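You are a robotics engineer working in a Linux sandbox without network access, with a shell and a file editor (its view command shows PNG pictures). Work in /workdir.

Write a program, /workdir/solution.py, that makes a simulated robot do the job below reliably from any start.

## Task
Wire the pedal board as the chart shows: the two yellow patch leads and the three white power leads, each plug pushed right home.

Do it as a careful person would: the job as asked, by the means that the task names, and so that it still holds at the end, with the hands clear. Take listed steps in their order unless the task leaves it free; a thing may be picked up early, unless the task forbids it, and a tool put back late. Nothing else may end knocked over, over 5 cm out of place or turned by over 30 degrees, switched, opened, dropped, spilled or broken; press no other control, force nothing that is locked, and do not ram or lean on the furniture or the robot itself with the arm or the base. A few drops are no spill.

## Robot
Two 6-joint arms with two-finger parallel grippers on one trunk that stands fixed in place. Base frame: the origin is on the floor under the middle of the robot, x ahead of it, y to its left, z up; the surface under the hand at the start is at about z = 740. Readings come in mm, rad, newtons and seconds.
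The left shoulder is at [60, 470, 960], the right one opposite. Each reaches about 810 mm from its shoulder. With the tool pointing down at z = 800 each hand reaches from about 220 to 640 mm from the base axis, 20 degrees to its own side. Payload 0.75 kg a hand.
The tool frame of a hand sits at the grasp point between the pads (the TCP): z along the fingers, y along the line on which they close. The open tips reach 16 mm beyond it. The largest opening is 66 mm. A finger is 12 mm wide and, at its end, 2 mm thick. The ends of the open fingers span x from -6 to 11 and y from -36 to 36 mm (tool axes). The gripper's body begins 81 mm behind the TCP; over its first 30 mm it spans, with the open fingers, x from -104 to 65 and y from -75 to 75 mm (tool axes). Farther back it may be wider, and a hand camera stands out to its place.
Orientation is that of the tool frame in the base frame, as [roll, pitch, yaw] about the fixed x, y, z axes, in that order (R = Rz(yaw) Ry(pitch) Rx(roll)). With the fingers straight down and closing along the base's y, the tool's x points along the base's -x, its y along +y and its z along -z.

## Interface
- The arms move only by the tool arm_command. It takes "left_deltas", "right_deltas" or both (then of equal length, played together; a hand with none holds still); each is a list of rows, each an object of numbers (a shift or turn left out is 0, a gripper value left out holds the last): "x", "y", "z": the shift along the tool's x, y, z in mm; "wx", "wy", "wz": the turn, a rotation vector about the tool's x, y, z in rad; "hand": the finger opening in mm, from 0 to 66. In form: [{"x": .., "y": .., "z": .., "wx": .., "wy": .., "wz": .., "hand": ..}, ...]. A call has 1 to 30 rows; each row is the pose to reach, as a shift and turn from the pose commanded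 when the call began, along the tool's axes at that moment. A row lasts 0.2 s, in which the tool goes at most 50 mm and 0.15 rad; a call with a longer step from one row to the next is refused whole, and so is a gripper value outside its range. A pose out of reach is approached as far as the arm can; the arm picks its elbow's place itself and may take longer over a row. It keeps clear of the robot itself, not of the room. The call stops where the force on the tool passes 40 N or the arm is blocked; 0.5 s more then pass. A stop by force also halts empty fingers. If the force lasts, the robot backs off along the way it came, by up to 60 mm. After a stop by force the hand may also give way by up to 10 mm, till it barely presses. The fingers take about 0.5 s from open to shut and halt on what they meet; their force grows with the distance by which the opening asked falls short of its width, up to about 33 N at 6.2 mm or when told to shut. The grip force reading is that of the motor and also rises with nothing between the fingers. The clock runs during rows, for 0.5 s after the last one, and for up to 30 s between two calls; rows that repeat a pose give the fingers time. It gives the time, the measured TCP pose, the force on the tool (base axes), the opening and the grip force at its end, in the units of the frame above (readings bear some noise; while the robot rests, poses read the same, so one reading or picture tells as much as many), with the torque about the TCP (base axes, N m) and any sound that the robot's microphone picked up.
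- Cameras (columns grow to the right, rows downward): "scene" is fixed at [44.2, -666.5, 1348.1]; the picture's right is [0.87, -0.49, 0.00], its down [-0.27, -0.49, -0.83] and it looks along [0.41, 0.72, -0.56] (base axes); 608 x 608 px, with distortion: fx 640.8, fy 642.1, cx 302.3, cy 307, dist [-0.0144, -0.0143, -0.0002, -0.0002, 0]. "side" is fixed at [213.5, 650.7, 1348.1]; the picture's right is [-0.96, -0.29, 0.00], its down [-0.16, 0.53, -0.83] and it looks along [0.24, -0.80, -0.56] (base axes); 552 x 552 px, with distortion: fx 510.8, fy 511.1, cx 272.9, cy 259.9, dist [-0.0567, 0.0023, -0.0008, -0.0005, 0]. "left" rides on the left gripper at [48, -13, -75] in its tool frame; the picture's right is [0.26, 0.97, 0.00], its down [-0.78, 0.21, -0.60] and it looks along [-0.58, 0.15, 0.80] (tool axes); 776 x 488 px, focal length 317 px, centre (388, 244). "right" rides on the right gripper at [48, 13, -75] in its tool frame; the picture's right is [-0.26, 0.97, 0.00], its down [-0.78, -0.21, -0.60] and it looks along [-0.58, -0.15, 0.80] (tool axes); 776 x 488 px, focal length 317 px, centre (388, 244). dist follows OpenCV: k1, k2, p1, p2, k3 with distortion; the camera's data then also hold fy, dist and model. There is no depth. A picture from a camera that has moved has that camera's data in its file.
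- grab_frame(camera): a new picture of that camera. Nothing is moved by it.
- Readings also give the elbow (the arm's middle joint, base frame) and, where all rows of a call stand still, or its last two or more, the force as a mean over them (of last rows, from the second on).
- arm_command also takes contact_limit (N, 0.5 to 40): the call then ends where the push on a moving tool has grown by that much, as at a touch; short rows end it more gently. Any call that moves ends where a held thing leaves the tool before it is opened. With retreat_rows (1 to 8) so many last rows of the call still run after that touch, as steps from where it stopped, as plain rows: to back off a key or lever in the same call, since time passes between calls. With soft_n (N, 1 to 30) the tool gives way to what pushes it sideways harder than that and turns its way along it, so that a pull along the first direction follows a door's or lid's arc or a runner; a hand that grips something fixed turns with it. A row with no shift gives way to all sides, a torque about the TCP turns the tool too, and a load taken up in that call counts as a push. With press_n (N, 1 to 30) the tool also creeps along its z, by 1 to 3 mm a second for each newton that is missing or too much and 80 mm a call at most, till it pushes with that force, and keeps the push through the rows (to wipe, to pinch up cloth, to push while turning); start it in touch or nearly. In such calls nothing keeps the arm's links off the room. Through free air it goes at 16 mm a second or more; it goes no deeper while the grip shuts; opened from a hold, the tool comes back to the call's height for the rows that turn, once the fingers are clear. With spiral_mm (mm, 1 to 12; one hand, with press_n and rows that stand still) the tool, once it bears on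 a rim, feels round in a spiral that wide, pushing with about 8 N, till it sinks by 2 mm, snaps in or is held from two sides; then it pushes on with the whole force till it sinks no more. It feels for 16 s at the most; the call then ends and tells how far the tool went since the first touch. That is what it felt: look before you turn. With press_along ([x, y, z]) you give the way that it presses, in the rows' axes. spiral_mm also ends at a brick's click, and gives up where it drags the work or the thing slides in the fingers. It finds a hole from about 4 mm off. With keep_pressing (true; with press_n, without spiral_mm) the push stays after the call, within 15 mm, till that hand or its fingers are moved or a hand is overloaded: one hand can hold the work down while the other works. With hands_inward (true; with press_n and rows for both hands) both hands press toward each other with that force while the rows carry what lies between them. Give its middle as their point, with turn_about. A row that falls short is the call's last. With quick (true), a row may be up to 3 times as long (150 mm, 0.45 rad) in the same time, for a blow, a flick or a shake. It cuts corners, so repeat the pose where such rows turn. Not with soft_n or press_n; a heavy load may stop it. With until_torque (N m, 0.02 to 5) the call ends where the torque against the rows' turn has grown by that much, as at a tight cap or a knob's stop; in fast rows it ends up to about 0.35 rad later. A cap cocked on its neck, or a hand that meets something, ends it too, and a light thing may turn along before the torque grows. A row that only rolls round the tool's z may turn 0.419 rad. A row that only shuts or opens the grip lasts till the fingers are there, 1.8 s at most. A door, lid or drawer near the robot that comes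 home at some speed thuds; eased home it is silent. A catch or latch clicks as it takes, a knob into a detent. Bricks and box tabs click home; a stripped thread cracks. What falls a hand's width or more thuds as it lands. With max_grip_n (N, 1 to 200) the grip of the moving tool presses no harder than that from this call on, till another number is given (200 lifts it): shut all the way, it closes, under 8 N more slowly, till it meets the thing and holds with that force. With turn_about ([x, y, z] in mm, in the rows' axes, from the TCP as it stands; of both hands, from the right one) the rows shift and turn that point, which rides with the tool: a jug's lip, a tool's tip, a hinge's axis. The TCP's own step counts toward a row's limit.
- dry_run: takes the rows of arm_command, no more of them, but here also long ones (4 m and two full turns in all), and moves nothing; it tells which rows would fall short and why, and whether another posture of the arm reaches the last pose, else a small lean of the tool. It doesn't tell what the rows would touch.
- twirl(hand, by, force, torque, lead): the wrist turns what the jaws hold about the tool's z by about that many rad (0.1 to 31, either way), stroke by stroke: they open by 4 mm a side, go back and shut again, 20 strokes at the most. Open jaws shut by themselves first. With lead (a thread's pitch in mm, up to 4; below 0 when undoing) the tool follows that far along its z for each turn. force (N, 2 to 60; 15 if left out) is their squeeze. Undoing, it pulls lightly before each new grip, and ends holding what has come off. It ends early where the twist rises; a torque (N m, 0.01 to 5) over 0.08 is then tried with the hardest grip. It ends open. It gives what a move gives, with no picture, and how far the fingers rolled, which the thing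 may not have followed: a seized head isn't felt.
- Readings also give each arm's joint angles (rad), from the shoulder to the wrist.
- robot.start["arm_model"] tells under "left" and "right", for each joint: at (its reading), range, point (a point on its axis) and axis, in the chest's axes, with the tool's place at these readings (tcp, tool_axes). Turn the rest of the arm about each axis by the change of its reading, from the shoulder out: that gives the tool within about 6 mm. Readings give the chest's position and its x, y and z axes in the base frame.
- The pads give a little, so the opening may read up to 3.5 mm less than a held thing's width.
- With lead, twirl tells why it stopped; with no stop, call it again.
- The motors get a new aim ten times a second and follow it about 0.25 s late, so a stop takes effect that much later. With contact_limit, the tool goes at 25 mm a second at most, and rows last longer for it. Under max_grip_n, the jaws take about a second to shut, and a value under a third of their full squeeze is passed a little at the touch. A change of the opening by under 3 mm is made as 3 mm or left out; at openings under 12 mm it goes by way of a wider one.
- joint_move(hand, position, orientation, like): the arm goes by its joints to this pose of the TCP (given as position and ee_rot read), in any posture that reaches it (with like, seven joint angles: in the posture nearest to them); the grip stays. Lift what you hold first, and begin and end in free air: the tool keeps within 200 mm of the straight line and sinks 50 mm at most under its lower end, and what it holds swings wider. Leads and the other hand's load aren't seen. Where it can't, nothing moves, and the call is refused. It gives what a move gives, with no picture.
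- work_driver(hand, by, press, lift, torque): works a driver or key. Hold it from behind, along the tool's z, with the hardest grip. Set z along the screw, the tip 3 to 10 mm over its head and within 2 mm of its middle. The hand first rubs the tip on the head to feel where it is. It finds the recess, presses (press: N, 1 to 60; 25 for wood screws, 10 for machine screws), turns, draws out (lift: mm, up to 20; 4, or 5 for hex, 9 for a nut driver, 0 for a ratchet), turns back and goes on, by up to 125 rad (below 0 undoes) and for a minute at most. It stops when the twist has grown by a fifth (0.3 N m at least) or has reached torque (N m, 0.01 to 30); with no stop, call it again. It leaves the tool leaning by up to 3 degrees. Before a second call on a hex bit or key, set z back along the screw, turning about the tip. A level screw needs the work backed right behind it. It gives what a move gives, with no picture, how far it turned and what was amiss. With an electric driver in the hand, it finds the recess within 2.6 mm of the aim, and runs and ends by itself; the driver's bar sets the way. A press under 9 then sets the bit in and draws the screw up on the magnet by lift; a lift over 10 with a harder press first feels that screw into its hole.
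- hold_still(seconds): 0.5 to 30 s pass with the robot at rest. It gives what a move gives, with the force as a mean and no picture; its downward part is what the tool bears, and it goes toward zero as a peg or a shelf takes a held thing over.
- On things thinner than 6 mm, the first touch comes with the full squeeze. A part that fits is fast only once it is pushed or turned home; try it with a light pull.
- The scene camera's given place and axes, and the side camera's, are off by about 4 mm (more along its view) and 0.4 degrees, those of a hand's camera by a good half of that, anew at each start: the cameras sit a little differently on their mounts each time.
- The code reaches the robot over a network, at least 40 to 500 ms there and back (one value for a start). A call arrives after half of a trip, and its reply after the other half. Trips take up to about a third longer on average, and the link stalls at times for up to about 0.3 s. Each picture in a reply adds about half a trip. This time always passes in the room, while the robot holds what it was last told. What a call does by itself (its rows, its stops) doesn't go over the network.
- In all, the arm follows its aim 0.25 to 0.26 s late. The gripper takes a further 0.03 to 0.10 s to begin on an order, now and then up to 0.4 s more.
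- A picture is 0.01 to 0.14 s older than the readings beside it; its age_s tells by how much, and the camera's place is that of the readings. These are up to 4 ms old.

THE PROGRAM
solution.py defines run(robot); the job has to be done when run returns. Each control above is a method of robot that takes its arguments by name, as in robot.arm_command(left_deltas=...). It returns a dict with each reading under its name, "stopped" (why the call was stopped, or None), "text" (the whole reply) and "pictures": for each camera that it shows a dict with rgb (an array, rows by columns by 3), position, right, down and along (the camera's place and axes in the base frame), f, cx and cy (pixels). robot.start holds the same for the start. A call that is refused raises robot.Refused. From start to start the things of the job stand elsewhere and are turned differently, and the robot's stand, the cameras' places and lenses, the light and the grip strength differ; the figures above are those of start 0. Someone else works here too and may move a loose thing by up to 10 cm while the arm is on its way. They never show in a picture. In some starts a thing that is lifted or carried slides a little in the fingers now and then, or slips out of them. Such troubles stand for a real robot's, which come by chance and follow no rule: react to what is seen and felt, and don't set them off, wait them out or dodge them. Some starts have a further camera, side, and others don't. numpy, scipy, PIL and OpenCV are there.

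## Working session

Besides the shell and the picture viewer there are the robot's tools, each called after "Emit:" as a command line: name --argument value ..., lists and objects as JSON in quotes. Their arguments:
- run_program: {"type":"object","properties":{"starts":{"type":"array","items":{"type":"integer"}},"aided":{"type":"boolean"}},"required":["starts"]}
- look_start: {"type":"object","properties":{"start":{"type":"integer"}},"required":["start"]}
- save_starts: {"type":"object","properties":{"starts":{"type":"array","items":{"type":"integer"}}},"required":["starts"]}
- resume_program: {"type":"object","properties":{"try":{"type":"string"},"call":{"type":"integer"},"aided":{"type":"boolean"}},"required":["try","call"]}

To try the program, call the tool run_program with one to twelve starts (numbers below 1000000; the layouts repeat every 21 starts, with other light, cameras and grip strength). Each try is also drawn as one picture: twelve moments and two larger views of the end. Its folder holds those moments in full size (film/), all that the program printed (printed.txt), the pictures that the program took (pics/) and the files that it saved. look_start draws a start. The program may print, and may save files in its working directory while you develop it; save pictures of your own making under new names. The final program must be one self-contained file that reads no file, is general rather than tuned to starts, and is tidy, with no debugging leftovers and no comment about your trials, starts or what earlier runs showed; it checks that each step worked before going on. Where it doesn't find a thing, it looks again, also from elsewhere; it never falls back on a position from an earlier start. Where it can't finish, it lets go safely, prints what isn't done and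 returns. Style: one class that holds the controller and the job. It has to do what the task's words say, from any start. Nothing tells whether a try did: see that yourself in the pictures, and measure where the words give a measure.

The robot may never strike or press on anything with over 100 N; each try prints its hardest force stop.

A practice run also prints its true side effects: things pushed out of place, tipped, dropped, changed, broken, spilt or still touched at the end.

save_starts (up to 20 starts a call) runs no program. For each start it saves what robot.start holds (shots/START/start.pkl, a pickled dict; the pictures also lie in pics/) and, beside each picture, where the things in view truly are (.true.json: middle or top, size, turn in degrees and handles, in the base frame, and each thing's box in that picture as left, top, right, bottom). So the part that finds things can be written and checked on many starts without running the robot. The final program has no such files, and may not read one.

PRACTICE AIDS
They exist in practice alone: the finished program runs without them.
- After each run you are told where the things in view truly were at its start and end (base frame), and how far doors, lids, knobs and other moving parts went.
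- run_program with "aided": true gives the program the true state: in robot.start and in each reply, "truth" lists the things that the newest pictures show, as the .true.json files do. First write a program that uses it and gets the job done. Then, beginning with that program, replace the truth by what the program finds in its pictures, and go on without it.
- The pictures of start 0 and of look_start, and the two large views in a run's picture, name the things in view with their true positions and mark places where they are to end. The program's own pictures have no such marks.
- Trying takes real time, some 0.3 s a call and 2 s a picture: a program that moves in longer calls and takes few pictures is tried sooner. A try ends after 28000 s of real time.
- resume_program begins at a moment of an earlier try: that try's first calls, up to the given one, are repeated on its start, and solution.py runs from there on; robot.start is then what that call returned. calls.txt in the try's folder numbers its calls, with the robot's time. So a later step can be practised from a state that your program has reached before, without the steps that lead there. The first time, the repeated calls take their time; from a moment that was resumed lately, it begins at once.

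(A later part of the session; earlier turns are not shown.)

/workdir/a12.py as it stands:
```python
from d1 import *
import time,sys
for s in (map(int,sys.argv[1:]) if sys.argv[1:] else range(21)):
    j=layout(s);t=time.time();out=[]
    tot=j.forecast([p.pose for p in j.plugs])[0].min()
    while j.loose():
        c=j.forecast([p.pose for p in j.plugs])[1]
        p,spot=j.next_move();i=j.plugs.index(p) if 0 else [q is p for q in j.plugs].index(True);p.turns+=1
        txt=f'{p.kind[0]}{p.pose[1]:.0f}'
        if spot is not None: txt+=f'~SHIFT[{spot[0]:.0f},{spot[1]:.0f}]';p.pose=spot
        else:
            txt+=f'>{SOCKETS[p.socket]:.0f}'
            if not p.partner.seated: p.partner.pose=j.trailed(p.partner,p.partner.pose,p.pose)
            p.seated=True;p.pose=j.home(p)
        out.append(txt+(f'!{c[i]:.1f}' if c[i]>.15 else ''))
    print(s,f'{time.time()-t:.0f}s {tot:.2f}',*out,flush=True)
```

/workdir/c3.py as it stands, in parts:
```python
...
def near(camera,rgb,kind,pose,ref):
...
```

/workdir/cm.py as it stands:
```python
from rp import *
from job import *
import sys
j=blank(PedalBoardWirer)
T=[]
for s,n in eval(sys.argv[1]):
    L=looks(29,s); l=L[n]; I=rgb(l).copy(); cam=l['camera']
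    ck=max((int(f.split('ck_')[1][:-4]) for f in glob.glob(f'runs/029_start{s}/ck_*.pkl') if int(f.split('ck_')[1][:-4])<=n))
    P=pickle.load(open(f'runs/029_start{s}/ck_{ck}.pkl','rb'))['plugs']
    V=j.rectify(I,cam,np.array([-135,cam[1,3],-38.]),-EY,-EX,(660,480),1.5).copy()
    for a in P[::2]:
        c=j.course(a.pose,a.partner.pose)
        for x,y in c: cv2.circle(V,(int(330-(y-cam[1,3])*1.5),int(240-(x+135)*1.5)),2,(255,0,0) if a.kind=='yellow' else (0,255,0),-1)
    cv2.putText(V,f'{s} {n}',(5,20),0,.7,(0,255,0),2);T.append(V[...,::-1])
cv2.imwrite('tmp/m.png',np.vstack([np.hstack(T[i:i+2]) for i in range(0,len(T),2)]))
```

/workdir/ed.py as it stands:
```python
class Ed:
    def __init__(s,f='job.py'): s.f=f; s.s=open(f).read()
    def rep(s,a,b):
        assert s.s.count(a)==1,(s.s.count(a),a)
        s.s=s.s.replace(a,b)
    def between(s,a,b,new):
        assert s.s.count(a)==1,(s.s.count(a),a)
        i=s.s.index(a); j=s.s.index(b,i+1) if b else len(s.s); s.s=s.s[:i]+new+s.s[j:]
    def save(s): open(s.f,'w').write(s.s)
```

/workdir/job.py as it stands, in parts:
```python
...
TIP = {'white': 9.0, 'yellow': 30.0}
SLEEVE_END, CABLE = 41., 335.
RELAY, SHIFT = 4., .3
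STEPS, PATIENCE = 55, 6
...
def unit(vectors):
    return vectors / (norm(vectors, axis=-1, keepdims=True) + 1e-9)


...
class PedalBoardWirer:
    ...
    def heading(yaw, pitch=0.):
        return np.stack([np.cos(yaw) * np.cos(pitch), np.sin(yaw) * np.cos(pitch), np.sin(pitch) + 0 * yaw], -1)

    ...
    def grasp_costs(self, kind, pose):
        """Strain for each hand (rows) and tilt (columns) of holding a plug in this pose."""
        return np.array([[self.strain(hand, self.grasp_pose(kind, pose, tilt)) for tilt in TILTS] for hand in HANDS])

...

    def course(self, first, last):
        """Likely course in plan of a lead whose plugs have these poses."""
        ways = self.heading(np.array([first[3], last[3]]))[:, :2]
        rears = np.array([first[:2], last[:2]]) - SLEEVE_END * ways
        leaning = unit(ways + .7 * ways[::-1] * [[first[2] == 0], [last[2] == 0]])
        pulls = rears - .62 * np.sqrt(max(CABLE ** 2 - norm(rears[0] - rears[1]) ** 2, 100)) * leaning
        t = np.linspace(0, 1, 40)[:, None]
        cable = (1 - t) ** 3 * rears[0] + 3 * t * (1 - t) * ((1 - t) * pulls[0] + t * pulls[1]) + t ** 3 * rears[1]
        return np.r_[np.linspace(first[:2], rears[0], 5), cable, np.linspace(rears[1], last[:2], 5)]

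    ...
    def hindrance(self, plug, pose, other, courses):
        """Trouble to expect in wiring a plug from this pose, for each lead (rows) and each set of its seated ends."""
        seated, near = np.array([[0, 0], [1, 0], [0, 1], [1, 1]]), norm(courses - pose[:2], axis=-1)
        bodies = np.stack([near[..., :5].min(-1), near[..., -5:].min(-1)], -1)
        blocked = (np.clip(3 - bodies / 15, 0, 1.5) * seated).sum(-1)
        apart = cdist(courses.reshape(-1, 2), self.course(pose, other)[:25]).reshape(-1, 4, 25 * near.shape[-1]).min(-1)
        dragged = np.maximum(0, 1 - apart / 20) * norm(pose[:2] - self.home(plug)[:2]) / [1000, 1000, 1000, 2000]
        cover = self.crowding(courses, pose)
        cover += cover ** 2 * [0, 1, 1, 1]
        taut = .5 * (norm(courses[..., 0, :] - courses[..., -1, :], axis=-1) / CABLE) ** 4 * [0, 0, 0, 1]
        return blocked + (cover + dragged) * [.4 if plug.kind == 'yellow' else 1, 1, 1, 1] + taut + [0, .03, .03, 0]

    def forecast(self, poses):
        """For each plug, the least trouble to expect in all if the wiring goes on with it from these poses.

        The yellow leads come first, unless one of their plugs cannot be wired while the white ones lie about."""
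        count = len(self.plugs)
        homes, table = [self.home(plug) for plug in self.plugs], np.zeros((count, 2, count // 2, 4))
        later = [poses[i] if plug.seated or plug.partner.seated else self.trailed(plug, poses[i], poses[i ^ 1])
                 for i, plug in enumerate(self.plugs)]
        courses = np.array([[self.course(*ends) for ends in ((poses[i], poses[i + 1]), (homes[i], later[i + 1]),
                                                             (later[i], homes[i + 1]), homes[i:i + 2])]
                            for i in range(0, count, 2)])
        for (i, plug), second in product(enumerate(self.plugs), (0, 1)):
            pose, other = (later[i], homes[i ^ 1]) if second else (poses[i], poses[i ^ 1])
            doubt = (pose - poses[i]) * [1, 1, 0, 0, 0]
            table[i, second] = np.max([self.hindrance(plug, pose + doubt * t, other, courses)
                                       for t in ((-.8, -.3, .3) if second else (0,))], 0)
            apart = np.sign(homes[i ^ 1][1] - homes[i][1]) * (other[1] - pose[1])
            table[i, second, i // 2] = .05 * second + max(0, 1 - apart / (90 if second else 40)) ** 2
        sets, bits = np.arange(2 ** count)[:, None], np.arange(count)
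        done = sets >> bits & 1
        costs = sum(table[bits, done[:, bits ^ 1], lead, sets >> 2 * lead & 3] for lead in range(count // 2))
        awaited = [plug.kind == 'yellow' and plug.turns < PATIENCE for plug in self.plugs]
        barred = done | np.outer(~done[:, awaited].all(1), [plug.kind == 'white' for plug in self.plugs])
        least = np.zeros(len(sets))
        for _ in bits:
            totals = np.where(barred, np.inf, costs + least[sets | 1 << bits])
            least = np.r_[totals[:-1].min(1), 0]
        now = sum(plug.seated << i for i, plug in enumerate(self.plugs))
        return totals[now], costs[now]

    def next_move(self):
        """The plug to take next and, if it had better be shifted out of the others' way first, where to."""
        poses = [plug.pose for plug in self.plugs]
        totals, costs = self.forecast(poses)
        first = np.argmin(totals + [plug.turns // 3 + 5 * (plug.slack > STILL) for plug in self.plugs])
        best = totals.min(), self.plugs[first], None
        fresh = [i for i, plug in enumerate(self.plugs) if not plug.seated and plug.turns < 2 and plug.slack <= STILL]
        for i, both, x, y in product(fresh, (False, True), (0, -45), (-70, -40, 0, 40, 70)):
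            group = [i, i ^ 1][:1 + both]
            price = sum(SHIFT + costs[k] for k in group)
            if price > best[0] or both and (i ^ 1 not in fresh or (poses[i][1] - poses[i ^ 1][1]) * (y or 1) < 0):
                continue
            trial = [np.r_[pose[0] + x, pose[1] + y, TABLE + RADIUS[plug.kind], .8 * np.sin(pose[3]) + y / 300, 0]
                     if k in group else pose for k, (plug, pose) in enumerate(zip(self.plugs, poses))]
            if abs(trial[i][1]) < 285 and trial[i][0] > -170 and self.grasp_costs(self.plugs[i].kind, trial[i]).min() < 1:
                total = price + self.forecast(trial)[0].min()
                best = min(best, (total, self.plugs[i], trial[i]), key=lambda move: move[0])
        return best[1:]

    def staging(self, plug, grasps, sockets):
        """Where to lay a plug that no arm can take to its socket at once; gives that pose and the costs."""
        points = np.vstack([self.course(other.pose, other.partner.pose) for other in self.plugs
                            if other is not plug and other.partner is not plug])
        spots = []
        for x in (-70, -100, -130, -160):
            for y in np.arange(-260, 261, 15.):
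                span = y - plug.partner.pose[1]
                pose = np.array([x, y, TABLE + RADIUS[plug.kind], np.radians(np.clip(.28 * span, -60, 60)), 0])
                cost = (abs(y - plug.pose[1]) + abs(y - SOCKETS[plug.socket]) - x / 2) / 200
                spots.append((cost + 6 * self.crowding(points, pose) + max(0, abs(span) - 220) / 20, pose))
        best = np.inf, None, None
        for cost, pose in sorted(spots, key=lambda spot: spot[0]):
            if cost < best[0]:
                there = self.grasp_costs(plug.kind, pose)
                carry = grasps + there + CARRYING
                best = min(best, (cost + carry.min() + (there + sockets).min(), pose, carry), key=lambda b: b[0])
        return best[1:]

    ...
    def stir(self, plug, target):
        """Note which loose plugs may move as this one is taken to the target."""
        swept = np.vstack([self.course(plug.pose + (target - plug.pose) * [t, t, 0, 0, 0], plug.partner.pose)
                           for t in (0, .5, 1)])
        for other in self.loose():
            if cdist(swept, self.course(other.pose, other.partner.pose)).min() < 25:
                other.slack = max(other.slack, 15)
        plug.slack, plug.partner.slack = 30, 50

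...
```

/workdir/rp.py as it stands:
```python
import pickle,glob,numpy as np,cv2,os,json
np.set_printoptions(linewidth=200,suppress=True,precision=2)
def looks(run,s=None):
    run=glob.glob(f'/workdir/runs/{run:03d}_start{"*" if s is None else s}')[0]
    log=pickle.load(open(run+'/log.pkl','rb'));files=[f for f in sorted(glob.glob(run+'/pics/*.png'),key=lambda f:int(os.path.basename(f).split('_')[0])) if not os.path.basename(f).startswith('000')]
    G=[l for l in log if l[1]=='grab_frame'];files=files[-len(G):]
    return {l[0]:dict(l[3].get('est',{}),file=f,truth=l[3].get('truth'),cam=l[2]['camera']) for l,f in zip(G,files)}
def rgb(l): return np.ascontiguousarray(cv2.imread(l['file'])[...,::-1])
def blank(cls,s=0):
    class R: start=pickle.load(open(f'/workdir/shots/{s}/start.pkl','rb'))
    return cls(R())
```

View /workdir/tmp/m.png

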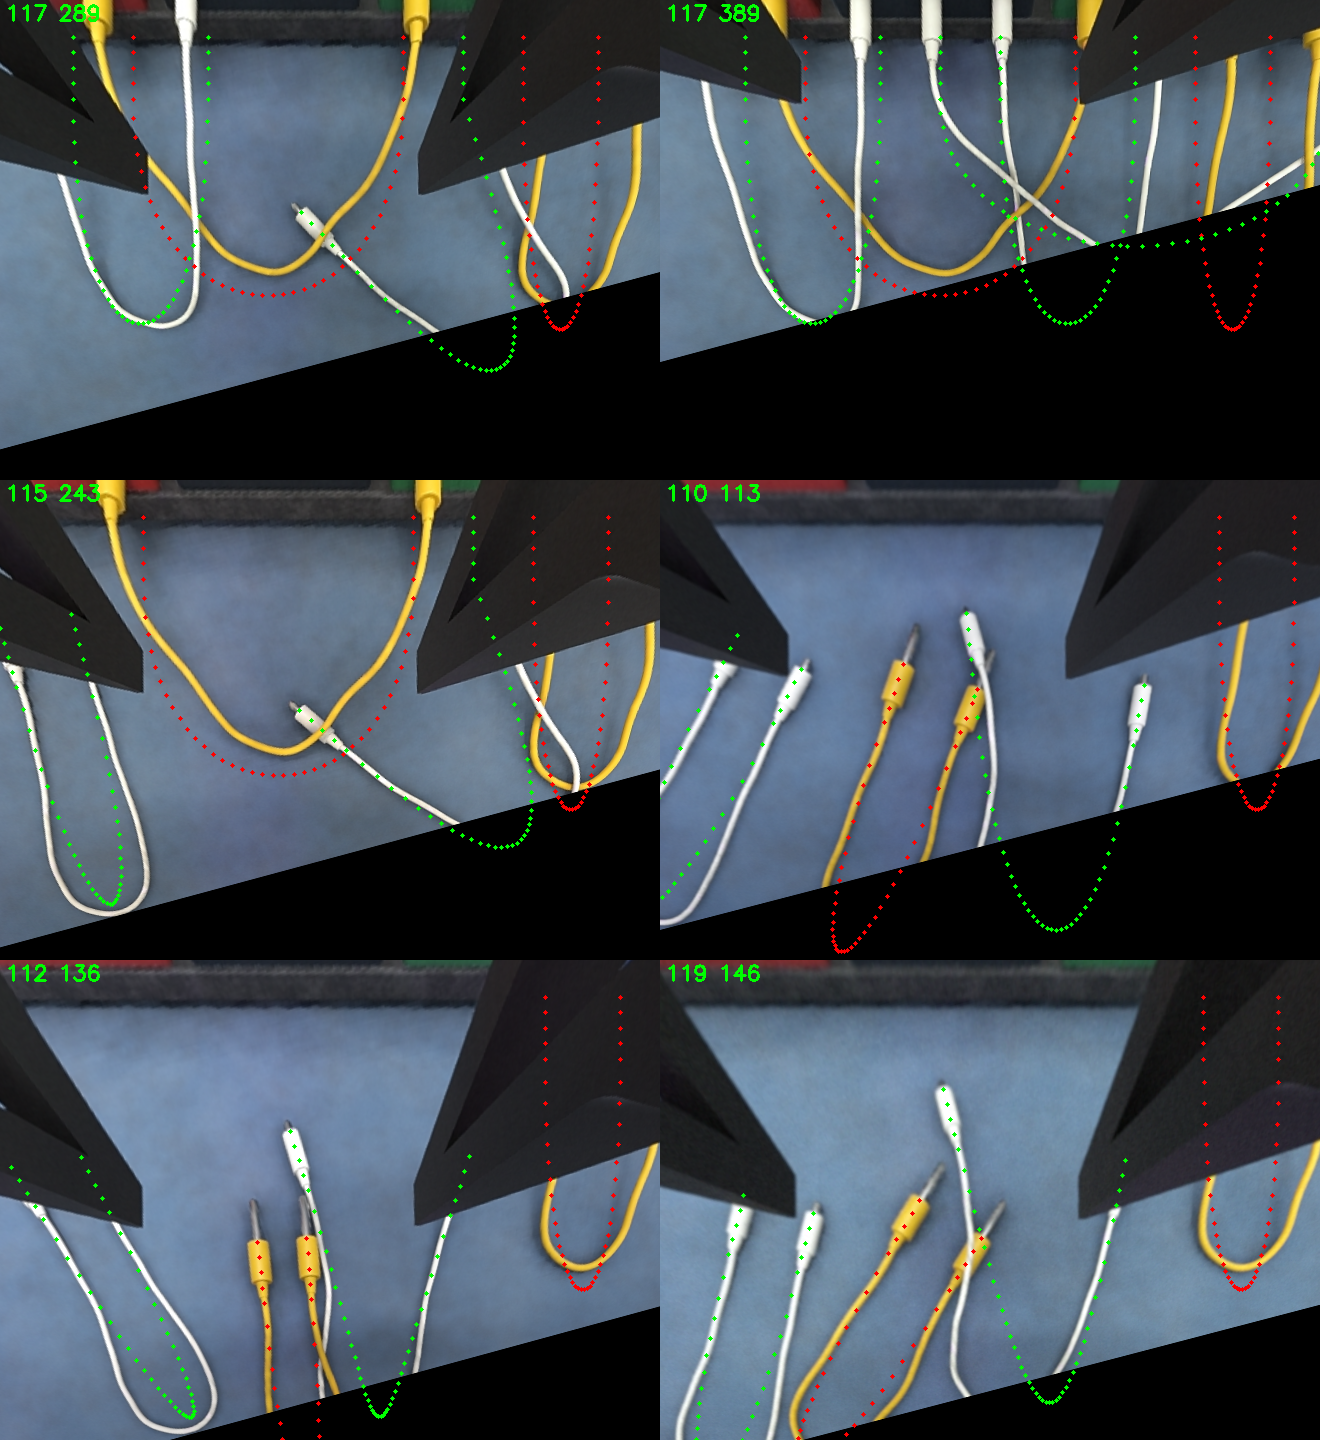

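```bash
cd /workdir && grep -n "course(\|CABLE" job.py && python3 - <<'E'
from ed import Ed
e=Ed('job.py')
e.rep("SLEEVE_END, CABLE = 41., 335.\n","CABLE = {'white': 335., 'yellow': 310.}\nSLEEVE_END = 41.\n")
e.between("    def course(self, first, last):","        t = np.linspace(0, 1, 40)",'''    def course(self, kind, first, last):
        """Likely course in plan of a lead whose plugs have these poses."""
        ways = self.heading(np.array([first[3], last[3]]))[:, :2]
        rears = np.array([first[:2], last[:2]]) - SLEEVE_END * ways
        leaning = unit(ways + .7 * ways[::-1] * [[first[2] == 0], [last[2] == 0]])
        span = norm(rears[0] - rears[1])
        pulls = rears - .62 * np.sqrt(max(CABLE[kind] ** 2 - span ** 2, 100)) * leaning
        pulls += .5 * (norm(pulls[0] - pulls[1]) - 100) * unit(pulls[::-1] - pulls)
''')
e.rep("""        apart = cdist(courses.reshape(-1, 2), self.course(pose, other)[:25]).reshape(-1, 4, 25 * near.shape[-1]).min(-1)
""","""        own = self.course(plug.kind, pose, other)[:25]
        apart = cdist(courses.reshape(-1, 2), own).reshape(len(courses), 4, -1).min(-1)
""")
e.rep("""        cover += cover ** 2 * [0, 1, 1, 1]
        taut = .5 * (norm(courses[..., 0, :] - courses[..., -1, :], axis=-1) / CABLE) ** 4 * [0, 0, 0, 1]
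        return blocked + (cover + dragged) * [.4 if plug.kind == 'yellow' else 1, 1, 1, 1] + taut + [0, .03, .03, 0]
""","""        taut = .5 * (norm(courses[..., 0, :] - courses[..., -1, :], axis=-1) / CABLE['white']) ** 4 * [0, 0, 0, 1]
        weights = [.4 if plug.kind == 'yellow' else .7, 1, 1, 1]
        return blocked + cover ** 2 + (cover + dragged) * weights + taut + [0, .03, .03, 0]
""")
e.rep("""        courses = np.array([[self.course(*ends) for ends in ((poses[i], poses[i + 1]), (homes[i], later[i + 1]),
                                                             (later[i], homes[i + 1]), homes[i:i + 2])]
                            for i in range(0, count, 2)])
""","""        courses = np.array([[self.course(self.plugs[i].kind, *ends) for ends in (
            poses[i:i + 2], (homes[i], later[i + 1]), (later[i], homes[i + 1]), homes[i:i + 2])]
            for i in range(0, count, 2)])
""")
e.rep("self.course(other.pose, other.partner.pose) for other in self.plugs\n","self.course(other.kind, other.pose, other.partner.pose) for other in self.plugs\n")
e.rep("""        swept = np.vstack([self.course(plug.pose + (target - plug.pose) * [t, t, 0, 0, 0], plug.partner.pose)
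""","""        swept = np.vstack([self.course(plug.kind, plug.pose + (target - plug.pose) * [t, t, 0, 0, 0], plug.partner.pose)
""")
e.rep("cdist(swept, self.course(other.pose, other.partner.pose))","cdist(swept, self.course(other.kind, other.pose, other.partner.pose))")
e.save()
E
sed -i 's/j.course(a.pose/j.course(a.kind,a.pose/' cm.py; python3 cm.py "[(117,289),(117,389),(115,243),(109,204),(112,136),(119,146)]"
```

```text
45:SLEEVE_END, CABLE = 41., 335.
701:    def course(self, first, last):
706:        pulls = rears - .62 * np.sqrt(max(CABLE ** 2 - norm(rears[0] - rears[1]) ** 2, 100)) * leaning
736:        apart = cdist(courses.reshape(-1, 2), self.course(pose, other)[:25]).reshape(-1, 4, 25 * near.shape[-1]).min(-1)
740:        taut = .5 * (norm(courses[..., 0, :] - courses[..., -1, :], axis=-1) / CABLE) ** 4 * [0, 0, 0, 1]
751:        courses = np.array([[self.course(*ends) for ends in ((poses[i], poses[i + 1]), (homes[i], later[i + 1]),
794:        points = np.vstack([self.course(other.pose, other.partner.pose) for other in self.plugs
1166:        swept = np.vstack([self.course(plug.pose + (target - plug.pose) * [t, t, 0, 0, 0], plug.partner.pose)
1169:            if cdist(swept, self.course(other.pose, other.partner.pose)).min() < 25:
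```

View /workdir/tmp/m.png

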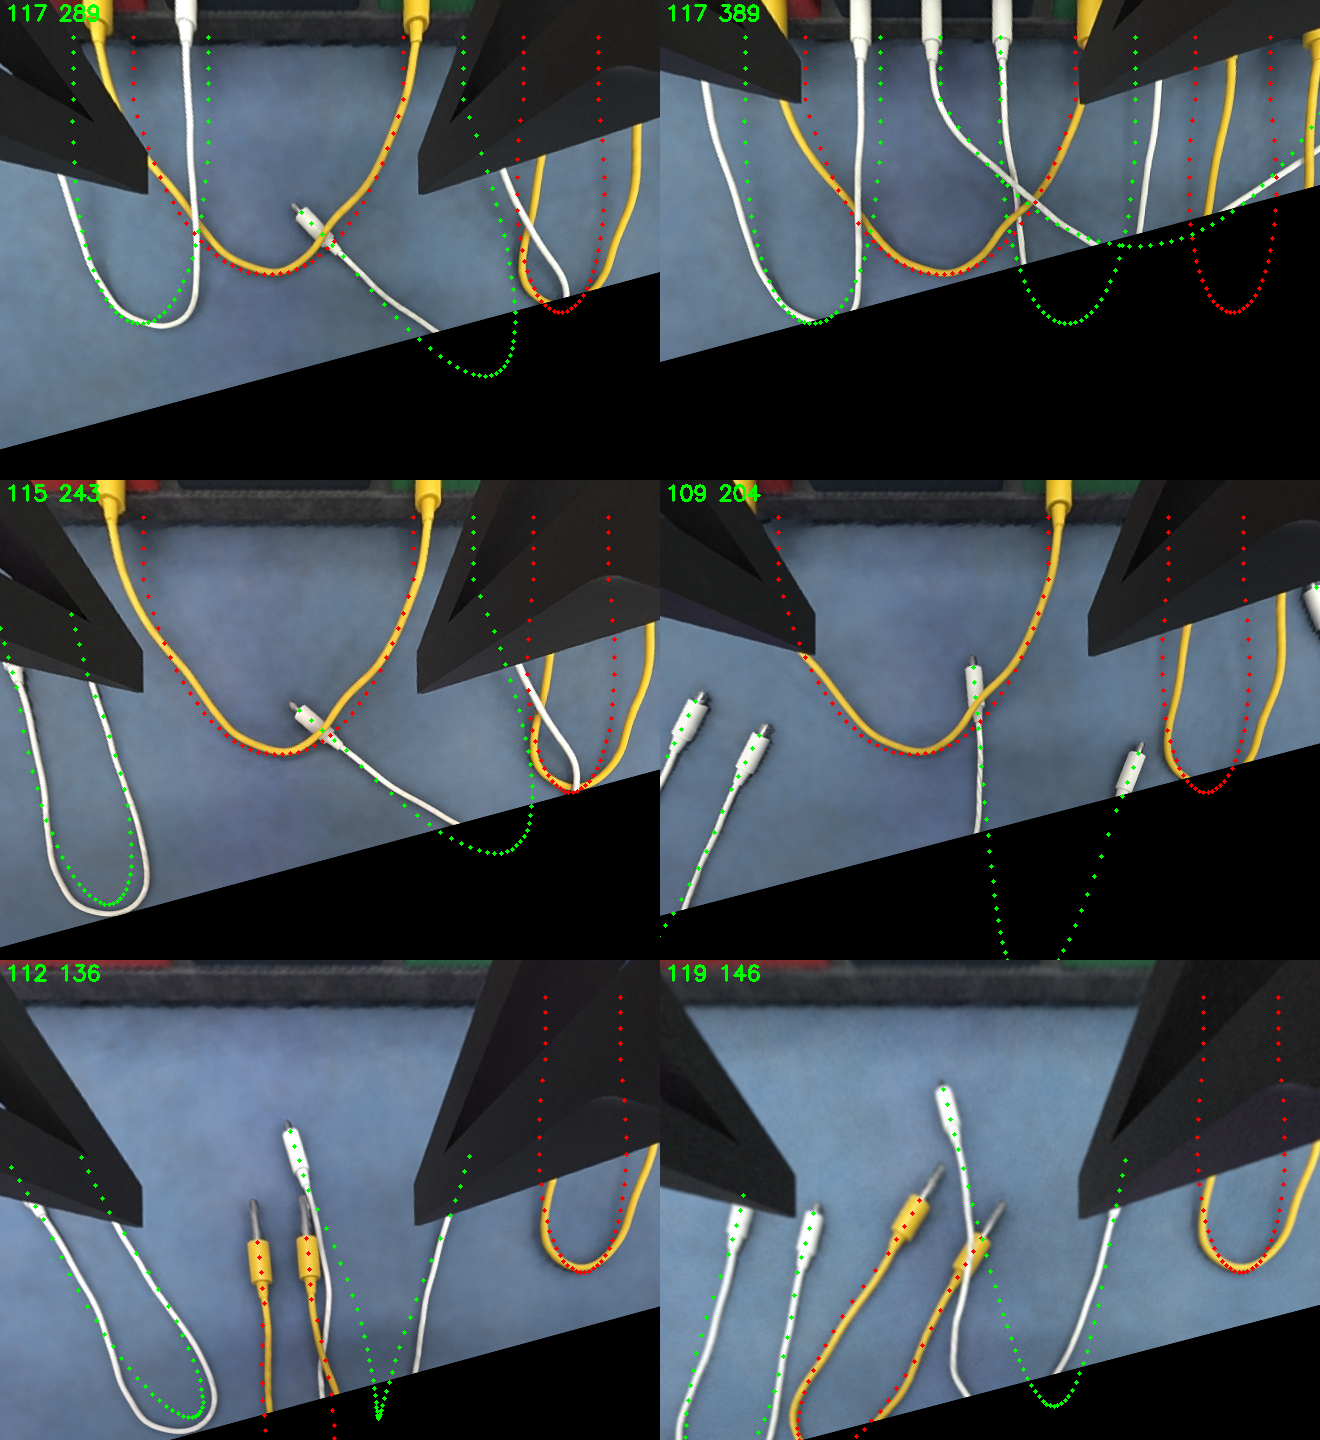

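```bash
cd /workdir && python3 - <<'E'
from ed import Ed
e=Ed('job.py')
e.rep("""        span = norm(rears[0] - rears[1])
        pulls = rears - .62 * np.sqrt(max(CABLE[kind] ** 2 - span ** 2, 100)) * leaning
        pulls += .5 * (norm(pulls[0] - pulls[1]) - 100) * unit(pulls[::-1] - pulls)
""","""        chord = rears[0] - rears[1]
        pulls = rears - .62 * np.sqrt(max(CABLE[kind] ** 2 - chord @ chord, 100)) * leaning
        across = unit(chord - chord @ unit(leaning.sum(0)) * unit(leaning.sum(0)))
        pulls += np.outer([.5, -.5], across) * (105 - (pulls[0] - pulls[1]) @ across)
""")
e.save()
E
grep -E 'look|^WIRE' runs/029_start118/log.txt | grep -A1 '^WIRE' | grep -v '^--' | cut -c1-50 | paste - - | cut -c1-100; python3 cm.py "[(117,289),(113,244),(119,95),(109,204),(112,136),(119,146)]"
```

```text
WIRE 14 CHORUS 18 V -65.0 real 92 SHIFT	    look 17 left m=19 tcp [-131.9 -12.0 139.6] cor
WIRE 33 DELAY 12 V -195.0 real 161 SHIFT	    look 36 right m=10 tcp [-166.8 -214.2 139.7] c
WIRE 51 POWER 12 V 65.0 real 223 SHIFT	    look 53 right m=13 tcp [-143.3 -173.5 138.8] c
WIRE 67 DELAY IN -155.0 real 261	    look 69 right m=17 tcp [-152.1 -118.1 139.1] c
WIRE 103 CHORUS OUT -105.0 real 343	    look 105 left m=14 tcp [-116.9 -64.8 138.0] co
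WIRE 136 CHORUS IN -25.0 real 416	    look 138 left m=22 tcp [-173.7 105.5 142.4] co
WIRE 176 FUZZ OUT 155.0 real 677	    look 178 left m=17 tcp [-158.3 143.8 141.9] co
WIRE 212 POWER 18 V 25.0 real 819	    look 214 left m=14 tcp [-114.1 33.2 136.3] cor
WIRE 239 CHORUS 18 V -65.0 real 926	    look 241 left m=17 tcp [-164.1 -62.2 140.0] co
WIRE 264 POWER 9 V 105.0 real 1028	    look 266 left m=7 tcp [-101.8 242.0 143.5] cor
WIRE 292 FUZZ 9 V 195.0 real 1144	    look 294 left m=3 tcp [-108.0 289.1 140.8] cor
WIRE 317 POWER 12 V 65.0 real 1247	    look 319 right m=9 tcp [-143.0 -208.8 139.4] c
WIRE 336 DELAY 12 V -195.0 real 1331	    look 338 right m=9 tcp [-171.8 -246.4 140.5] c
WIRE 366 POWER 12 V 65.0 real 1450	    look 368 left m=18 tcp [-201.5 -80.1 131.5] co
```

View /workdir/tmp/m.png

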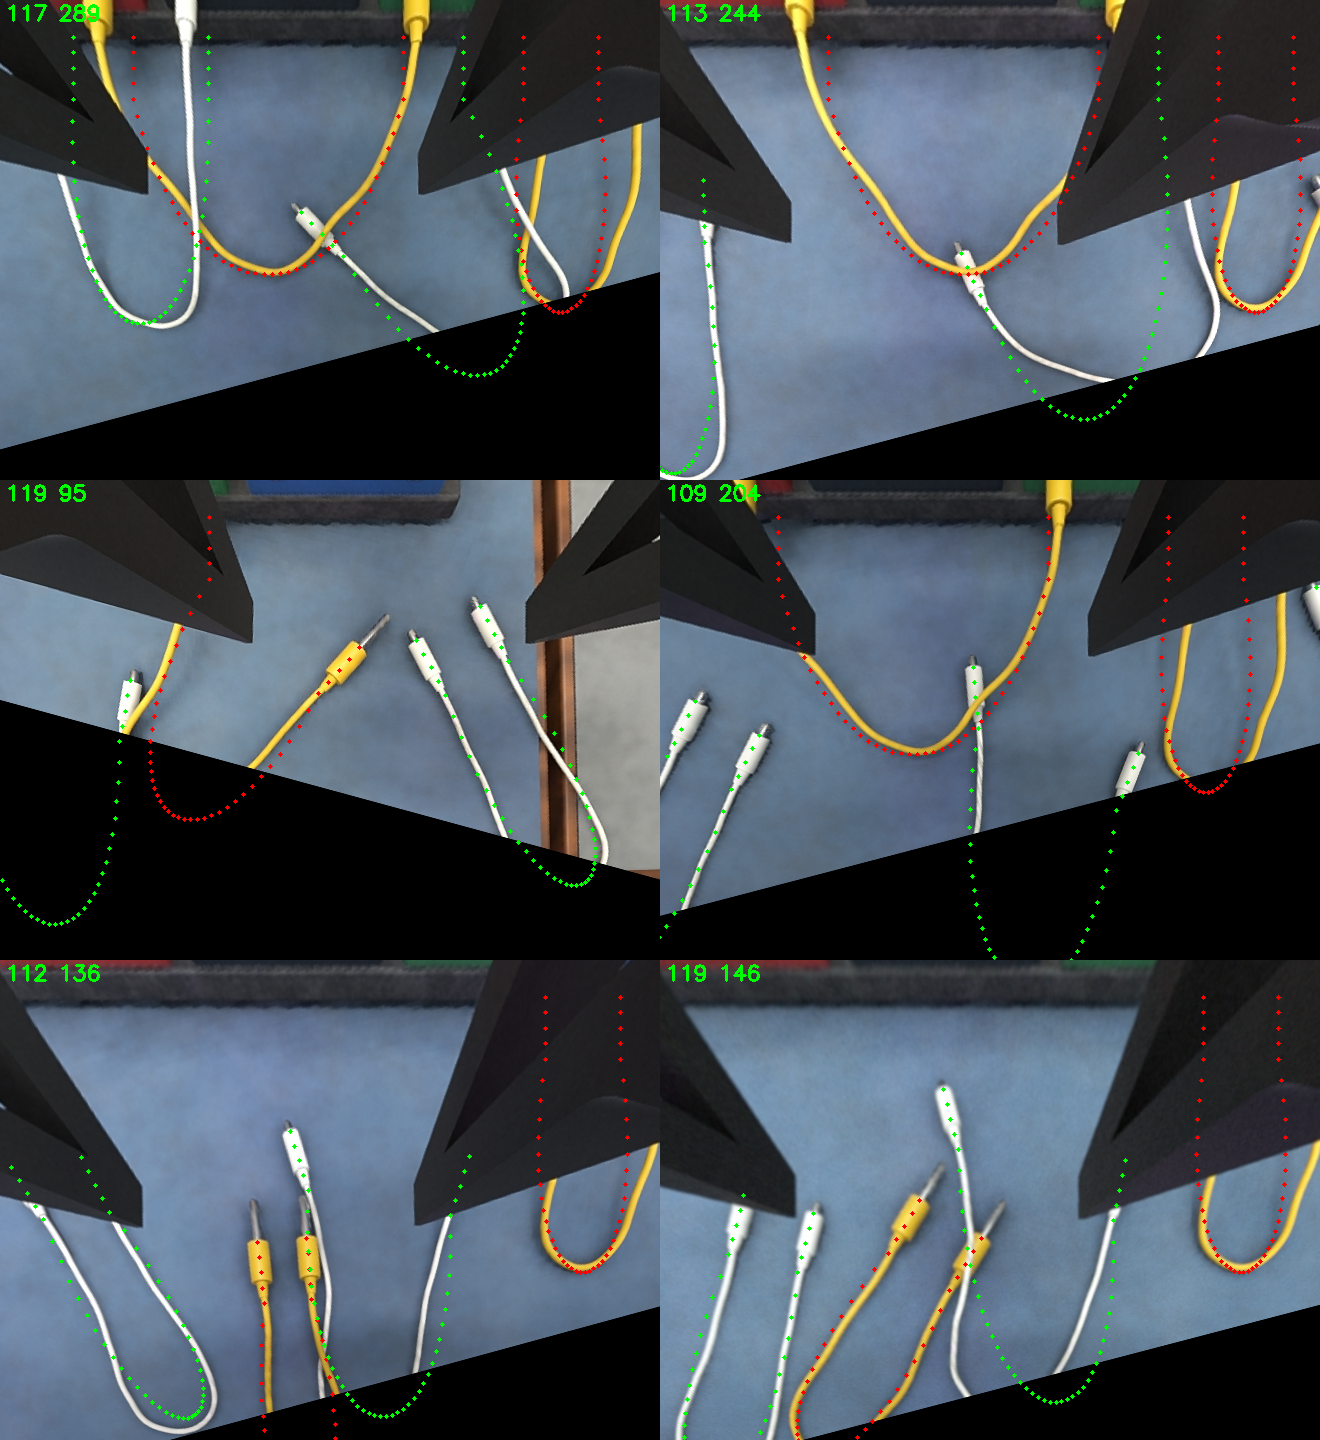

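```bash
cd /workdir && python3 - <<'E'
from ed import Ed
e=Ed('job.py')
e.rep("product(fresh, (False, True), (0, -45), (-70, -40, 0, 40, 70))","product(fresh, (False, True), (0, -45, 40), (-70, -40, 0, 40, 70))")
e.rep("""            if abs(trial[i][1]) < 285 and trial[i][0] > -170 and self.grasp_costs(self.plugs[i].kind, trial[i]).min() < 1:
""","""            kind, spot = self.plugs[i].kind, trial[i]
            if abs(spot[1]) < 285 and -170 < spot[0] < -TIP[kind] - 25 and self.grasp_costs(kind, spot).min() < 1:
""")
e.rep("best = min(best, (total, self.plugs[i], trial[i]), key=lambda move: move[0])","best = min(best, (total, self.plugs[i], spot), key=lambda move: move[0])")
e.save()
E
(python3 a12.py 0 1 2 3 4 5 6 7 8 9 10 > tmp/p1.txt 2>&1 &) ; timeout 570 python3 a12.py 11 12 13 14 15 16 17 18 19 20 > tmp/p2.txt 2>&1; sleep 5; cat tmp/p1.txt tmp/p2.txt | sed 's/SHIFT//g' | cut -c1-220
```

```text
0 26s 1.67 w5~[-119,-65] y-125>-155 y-68>-105 y96>-25 y148>155 w189>105!0.3 w242>195 w-65>-65 w55>25 w-208>65 w-247>-195!0.2
1 31s 2.79 w-34~[-112,-34] y-120>-155 y-56>-105 y102>155 y55>-25 w-34>-65 w33>25 w164>105 w222>195 w-214>65 w-250>-195!0.2
2 25s 1.52 w14~[-49,54] y-101>-105 y-231>-155 y89>-25 y142>155 w-34>-65!0.2 w60>25 w200>105 w252>195 w-246>65 w-282>-195!0.2
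3 28s 1.91 w18~[-66,58] y-137>-155 y-54>-105 y114>-25 y161>155 w-30>-65!0.2 w66>25 w210>105 w258>195 w-188>65 w-226>-195!0.2
4 28s 1.70 w-18~[-142,-18] y-136>-155 y-67>-105 y68>-25 y124>155 w174>105 w233>195 w31>25!0.3 w-48>-65 w-197>65!0.2 w-233>-195
5 35s 2.92 w-3~[-69,37] w-52~[-114,-52] y-142>-155 y-59>-105 y54>-25 y108>155 w171>105 w224>195 w37>25 w-58>-65 w-202>65 w-240>-195!0.2
6 45s 5.42 w134~[-73,204] w-30~[-124,-30] w90~[-93,160] y-112>-155 y-57>-105 y83>-25 y138>155!0.2 w15>25!0.2 w-39>-65!0.2 w160>105!0.2 w215>195 w-187>65!0.3 w-215>-195!0.2
7 35s 4.92 w186~[-79,256] w138~[-74,208] w-1~[-55,69] y-151>-155 y-81>-105 y92>155!0.2 y22>-25!0.2 w-48>-65 w72>25 w208>105 w260>195 w-216>65 w-244>-195!0.2
8 35s 2.87 w31~[-98,71] y-129>-155 w-12~[-169,-52] y-53>-105 y84>-25 y140>155 w71>25 w-55>-65 w230>105 w282>195 w-184>65!0.2 w-218>-195!0.2
9 39s 7.06 w-88~[-90,-128] w164~[-50,94] w-40~[-88,-40] y-161>-105 y-219>-155 y62>155 y9>-25 w-40>25 w-133>-65!0.4 w94>105 w214>195 w-280>65 w-313>-195!0.2
10 37s 4.28 w165~[-109,165] w7~[-86,47] y-154>-155 y-89>-105 y85>-25 y132>155 w165>105 w224>195 w47>25 w-50>-65 w-204>65 w-245>-195!0.2
11 37s 3.85 w-208~[-105,-278] w-159~[-147,-229]!0.2 w50~[-86,50] y-58>-105 y-192>-155 y103>-25 y141>155 w5>-65!0.3 w60>25 w189>105 w242>195 w-229>65 w-267>-195!0.2
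12 23s 1.64 w-6~[-71,64] y-167>-155 y-64>-105 y80>-25 y132>155 w-49>-65 w67>25 w242>105 w287>195 w-221>65 w-259>-195!0.2
13 35s 2.47 w-20~[-136,-60] w-221~[-122,-261] w-177~[-102,-217] y-128>-155 y-62>-105 y97>-25 y148>155 w243>105 w292>195 w24>25 w-65>-65 w-217>65 w-251>-195!0.2
14 32s 2.89 w-47~[-111,-47] w1~[-64,41] y-161>-155 y-66>-105 y40>-25!0.5 y100>155 w158>105 w226>195 w-47>-65 w49>25 w-242>65 w-272>-195!0.2
15 24s 3.89 w-27~[-88,-67] y-117>-155 y-64>-105!0.2 y98>-25 y148>155 w179>105 w235>195 w-67>-65 w28>25 w-190>65 w-231>-195!0.2
16 39s 4.81 w-24~[-95,-24] w-72~[-93,-72] y-113>-105 y-187>-155 y68>155 y12>-25 w-24~[-55,46]!0.4 w193>105 w246>195 w-72>-65!0.2 w49>25 w-220>65 w-255>-195!0.2
17 42s 8.61 w-214~[-50,-254] w-168~[-34,-208]!0.2 w-39~[-109,31] w-85~[-91,-45] w31~[-69,31] y-129>-105 y-201>-155!0.3 y73>-25 y128>155 w-45>-65 w44>25 w221>105 w274>195 w-208>65!0.2 w-244>-195!0.2
18 36s 4.03 w-214~[-109,-284] w-170~[-88,-240] w5~[-49,45] y-11>-105 y-147>-155!0.3 y75>-25 y124>155 w-43>-65 w52>25 w108>105 w245>195 w-240>65 w-272>-195!0.2
19 45s 4.50 w1~[-78,71] w-47~[-83,-47] w162~[-129,162] y-106>-105 y-167>-155 y83>155!0.2 y28>-25!0.2 w-47>-65 w74>25 w162>105 w223>195 w-204>65 w-243>-195!0.2
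20 46s 4.78 w-215~[-53,-285] w-167~[-94,-237] w21~[-110,61]!0.2 y-75>-105 y-182>-155 y124>155 y63>-25 w-26>-65!0.3 w70>25 w187>105 w241>195 w-237>65 w-273>-195!0.2
```

```bash
cd /workdir && sed -i 's/-170 < spot\[0\] < -TIP\[kind\] - 25/-170 < spot[0] < -TIP[kind] - 35/' job.py && cat job.py dev.py > solution.py && cp job.py old/job_v9.py && python3 -c "import ast;ast.parse(open('solution.py').read())"
```

```text
(no output)
```

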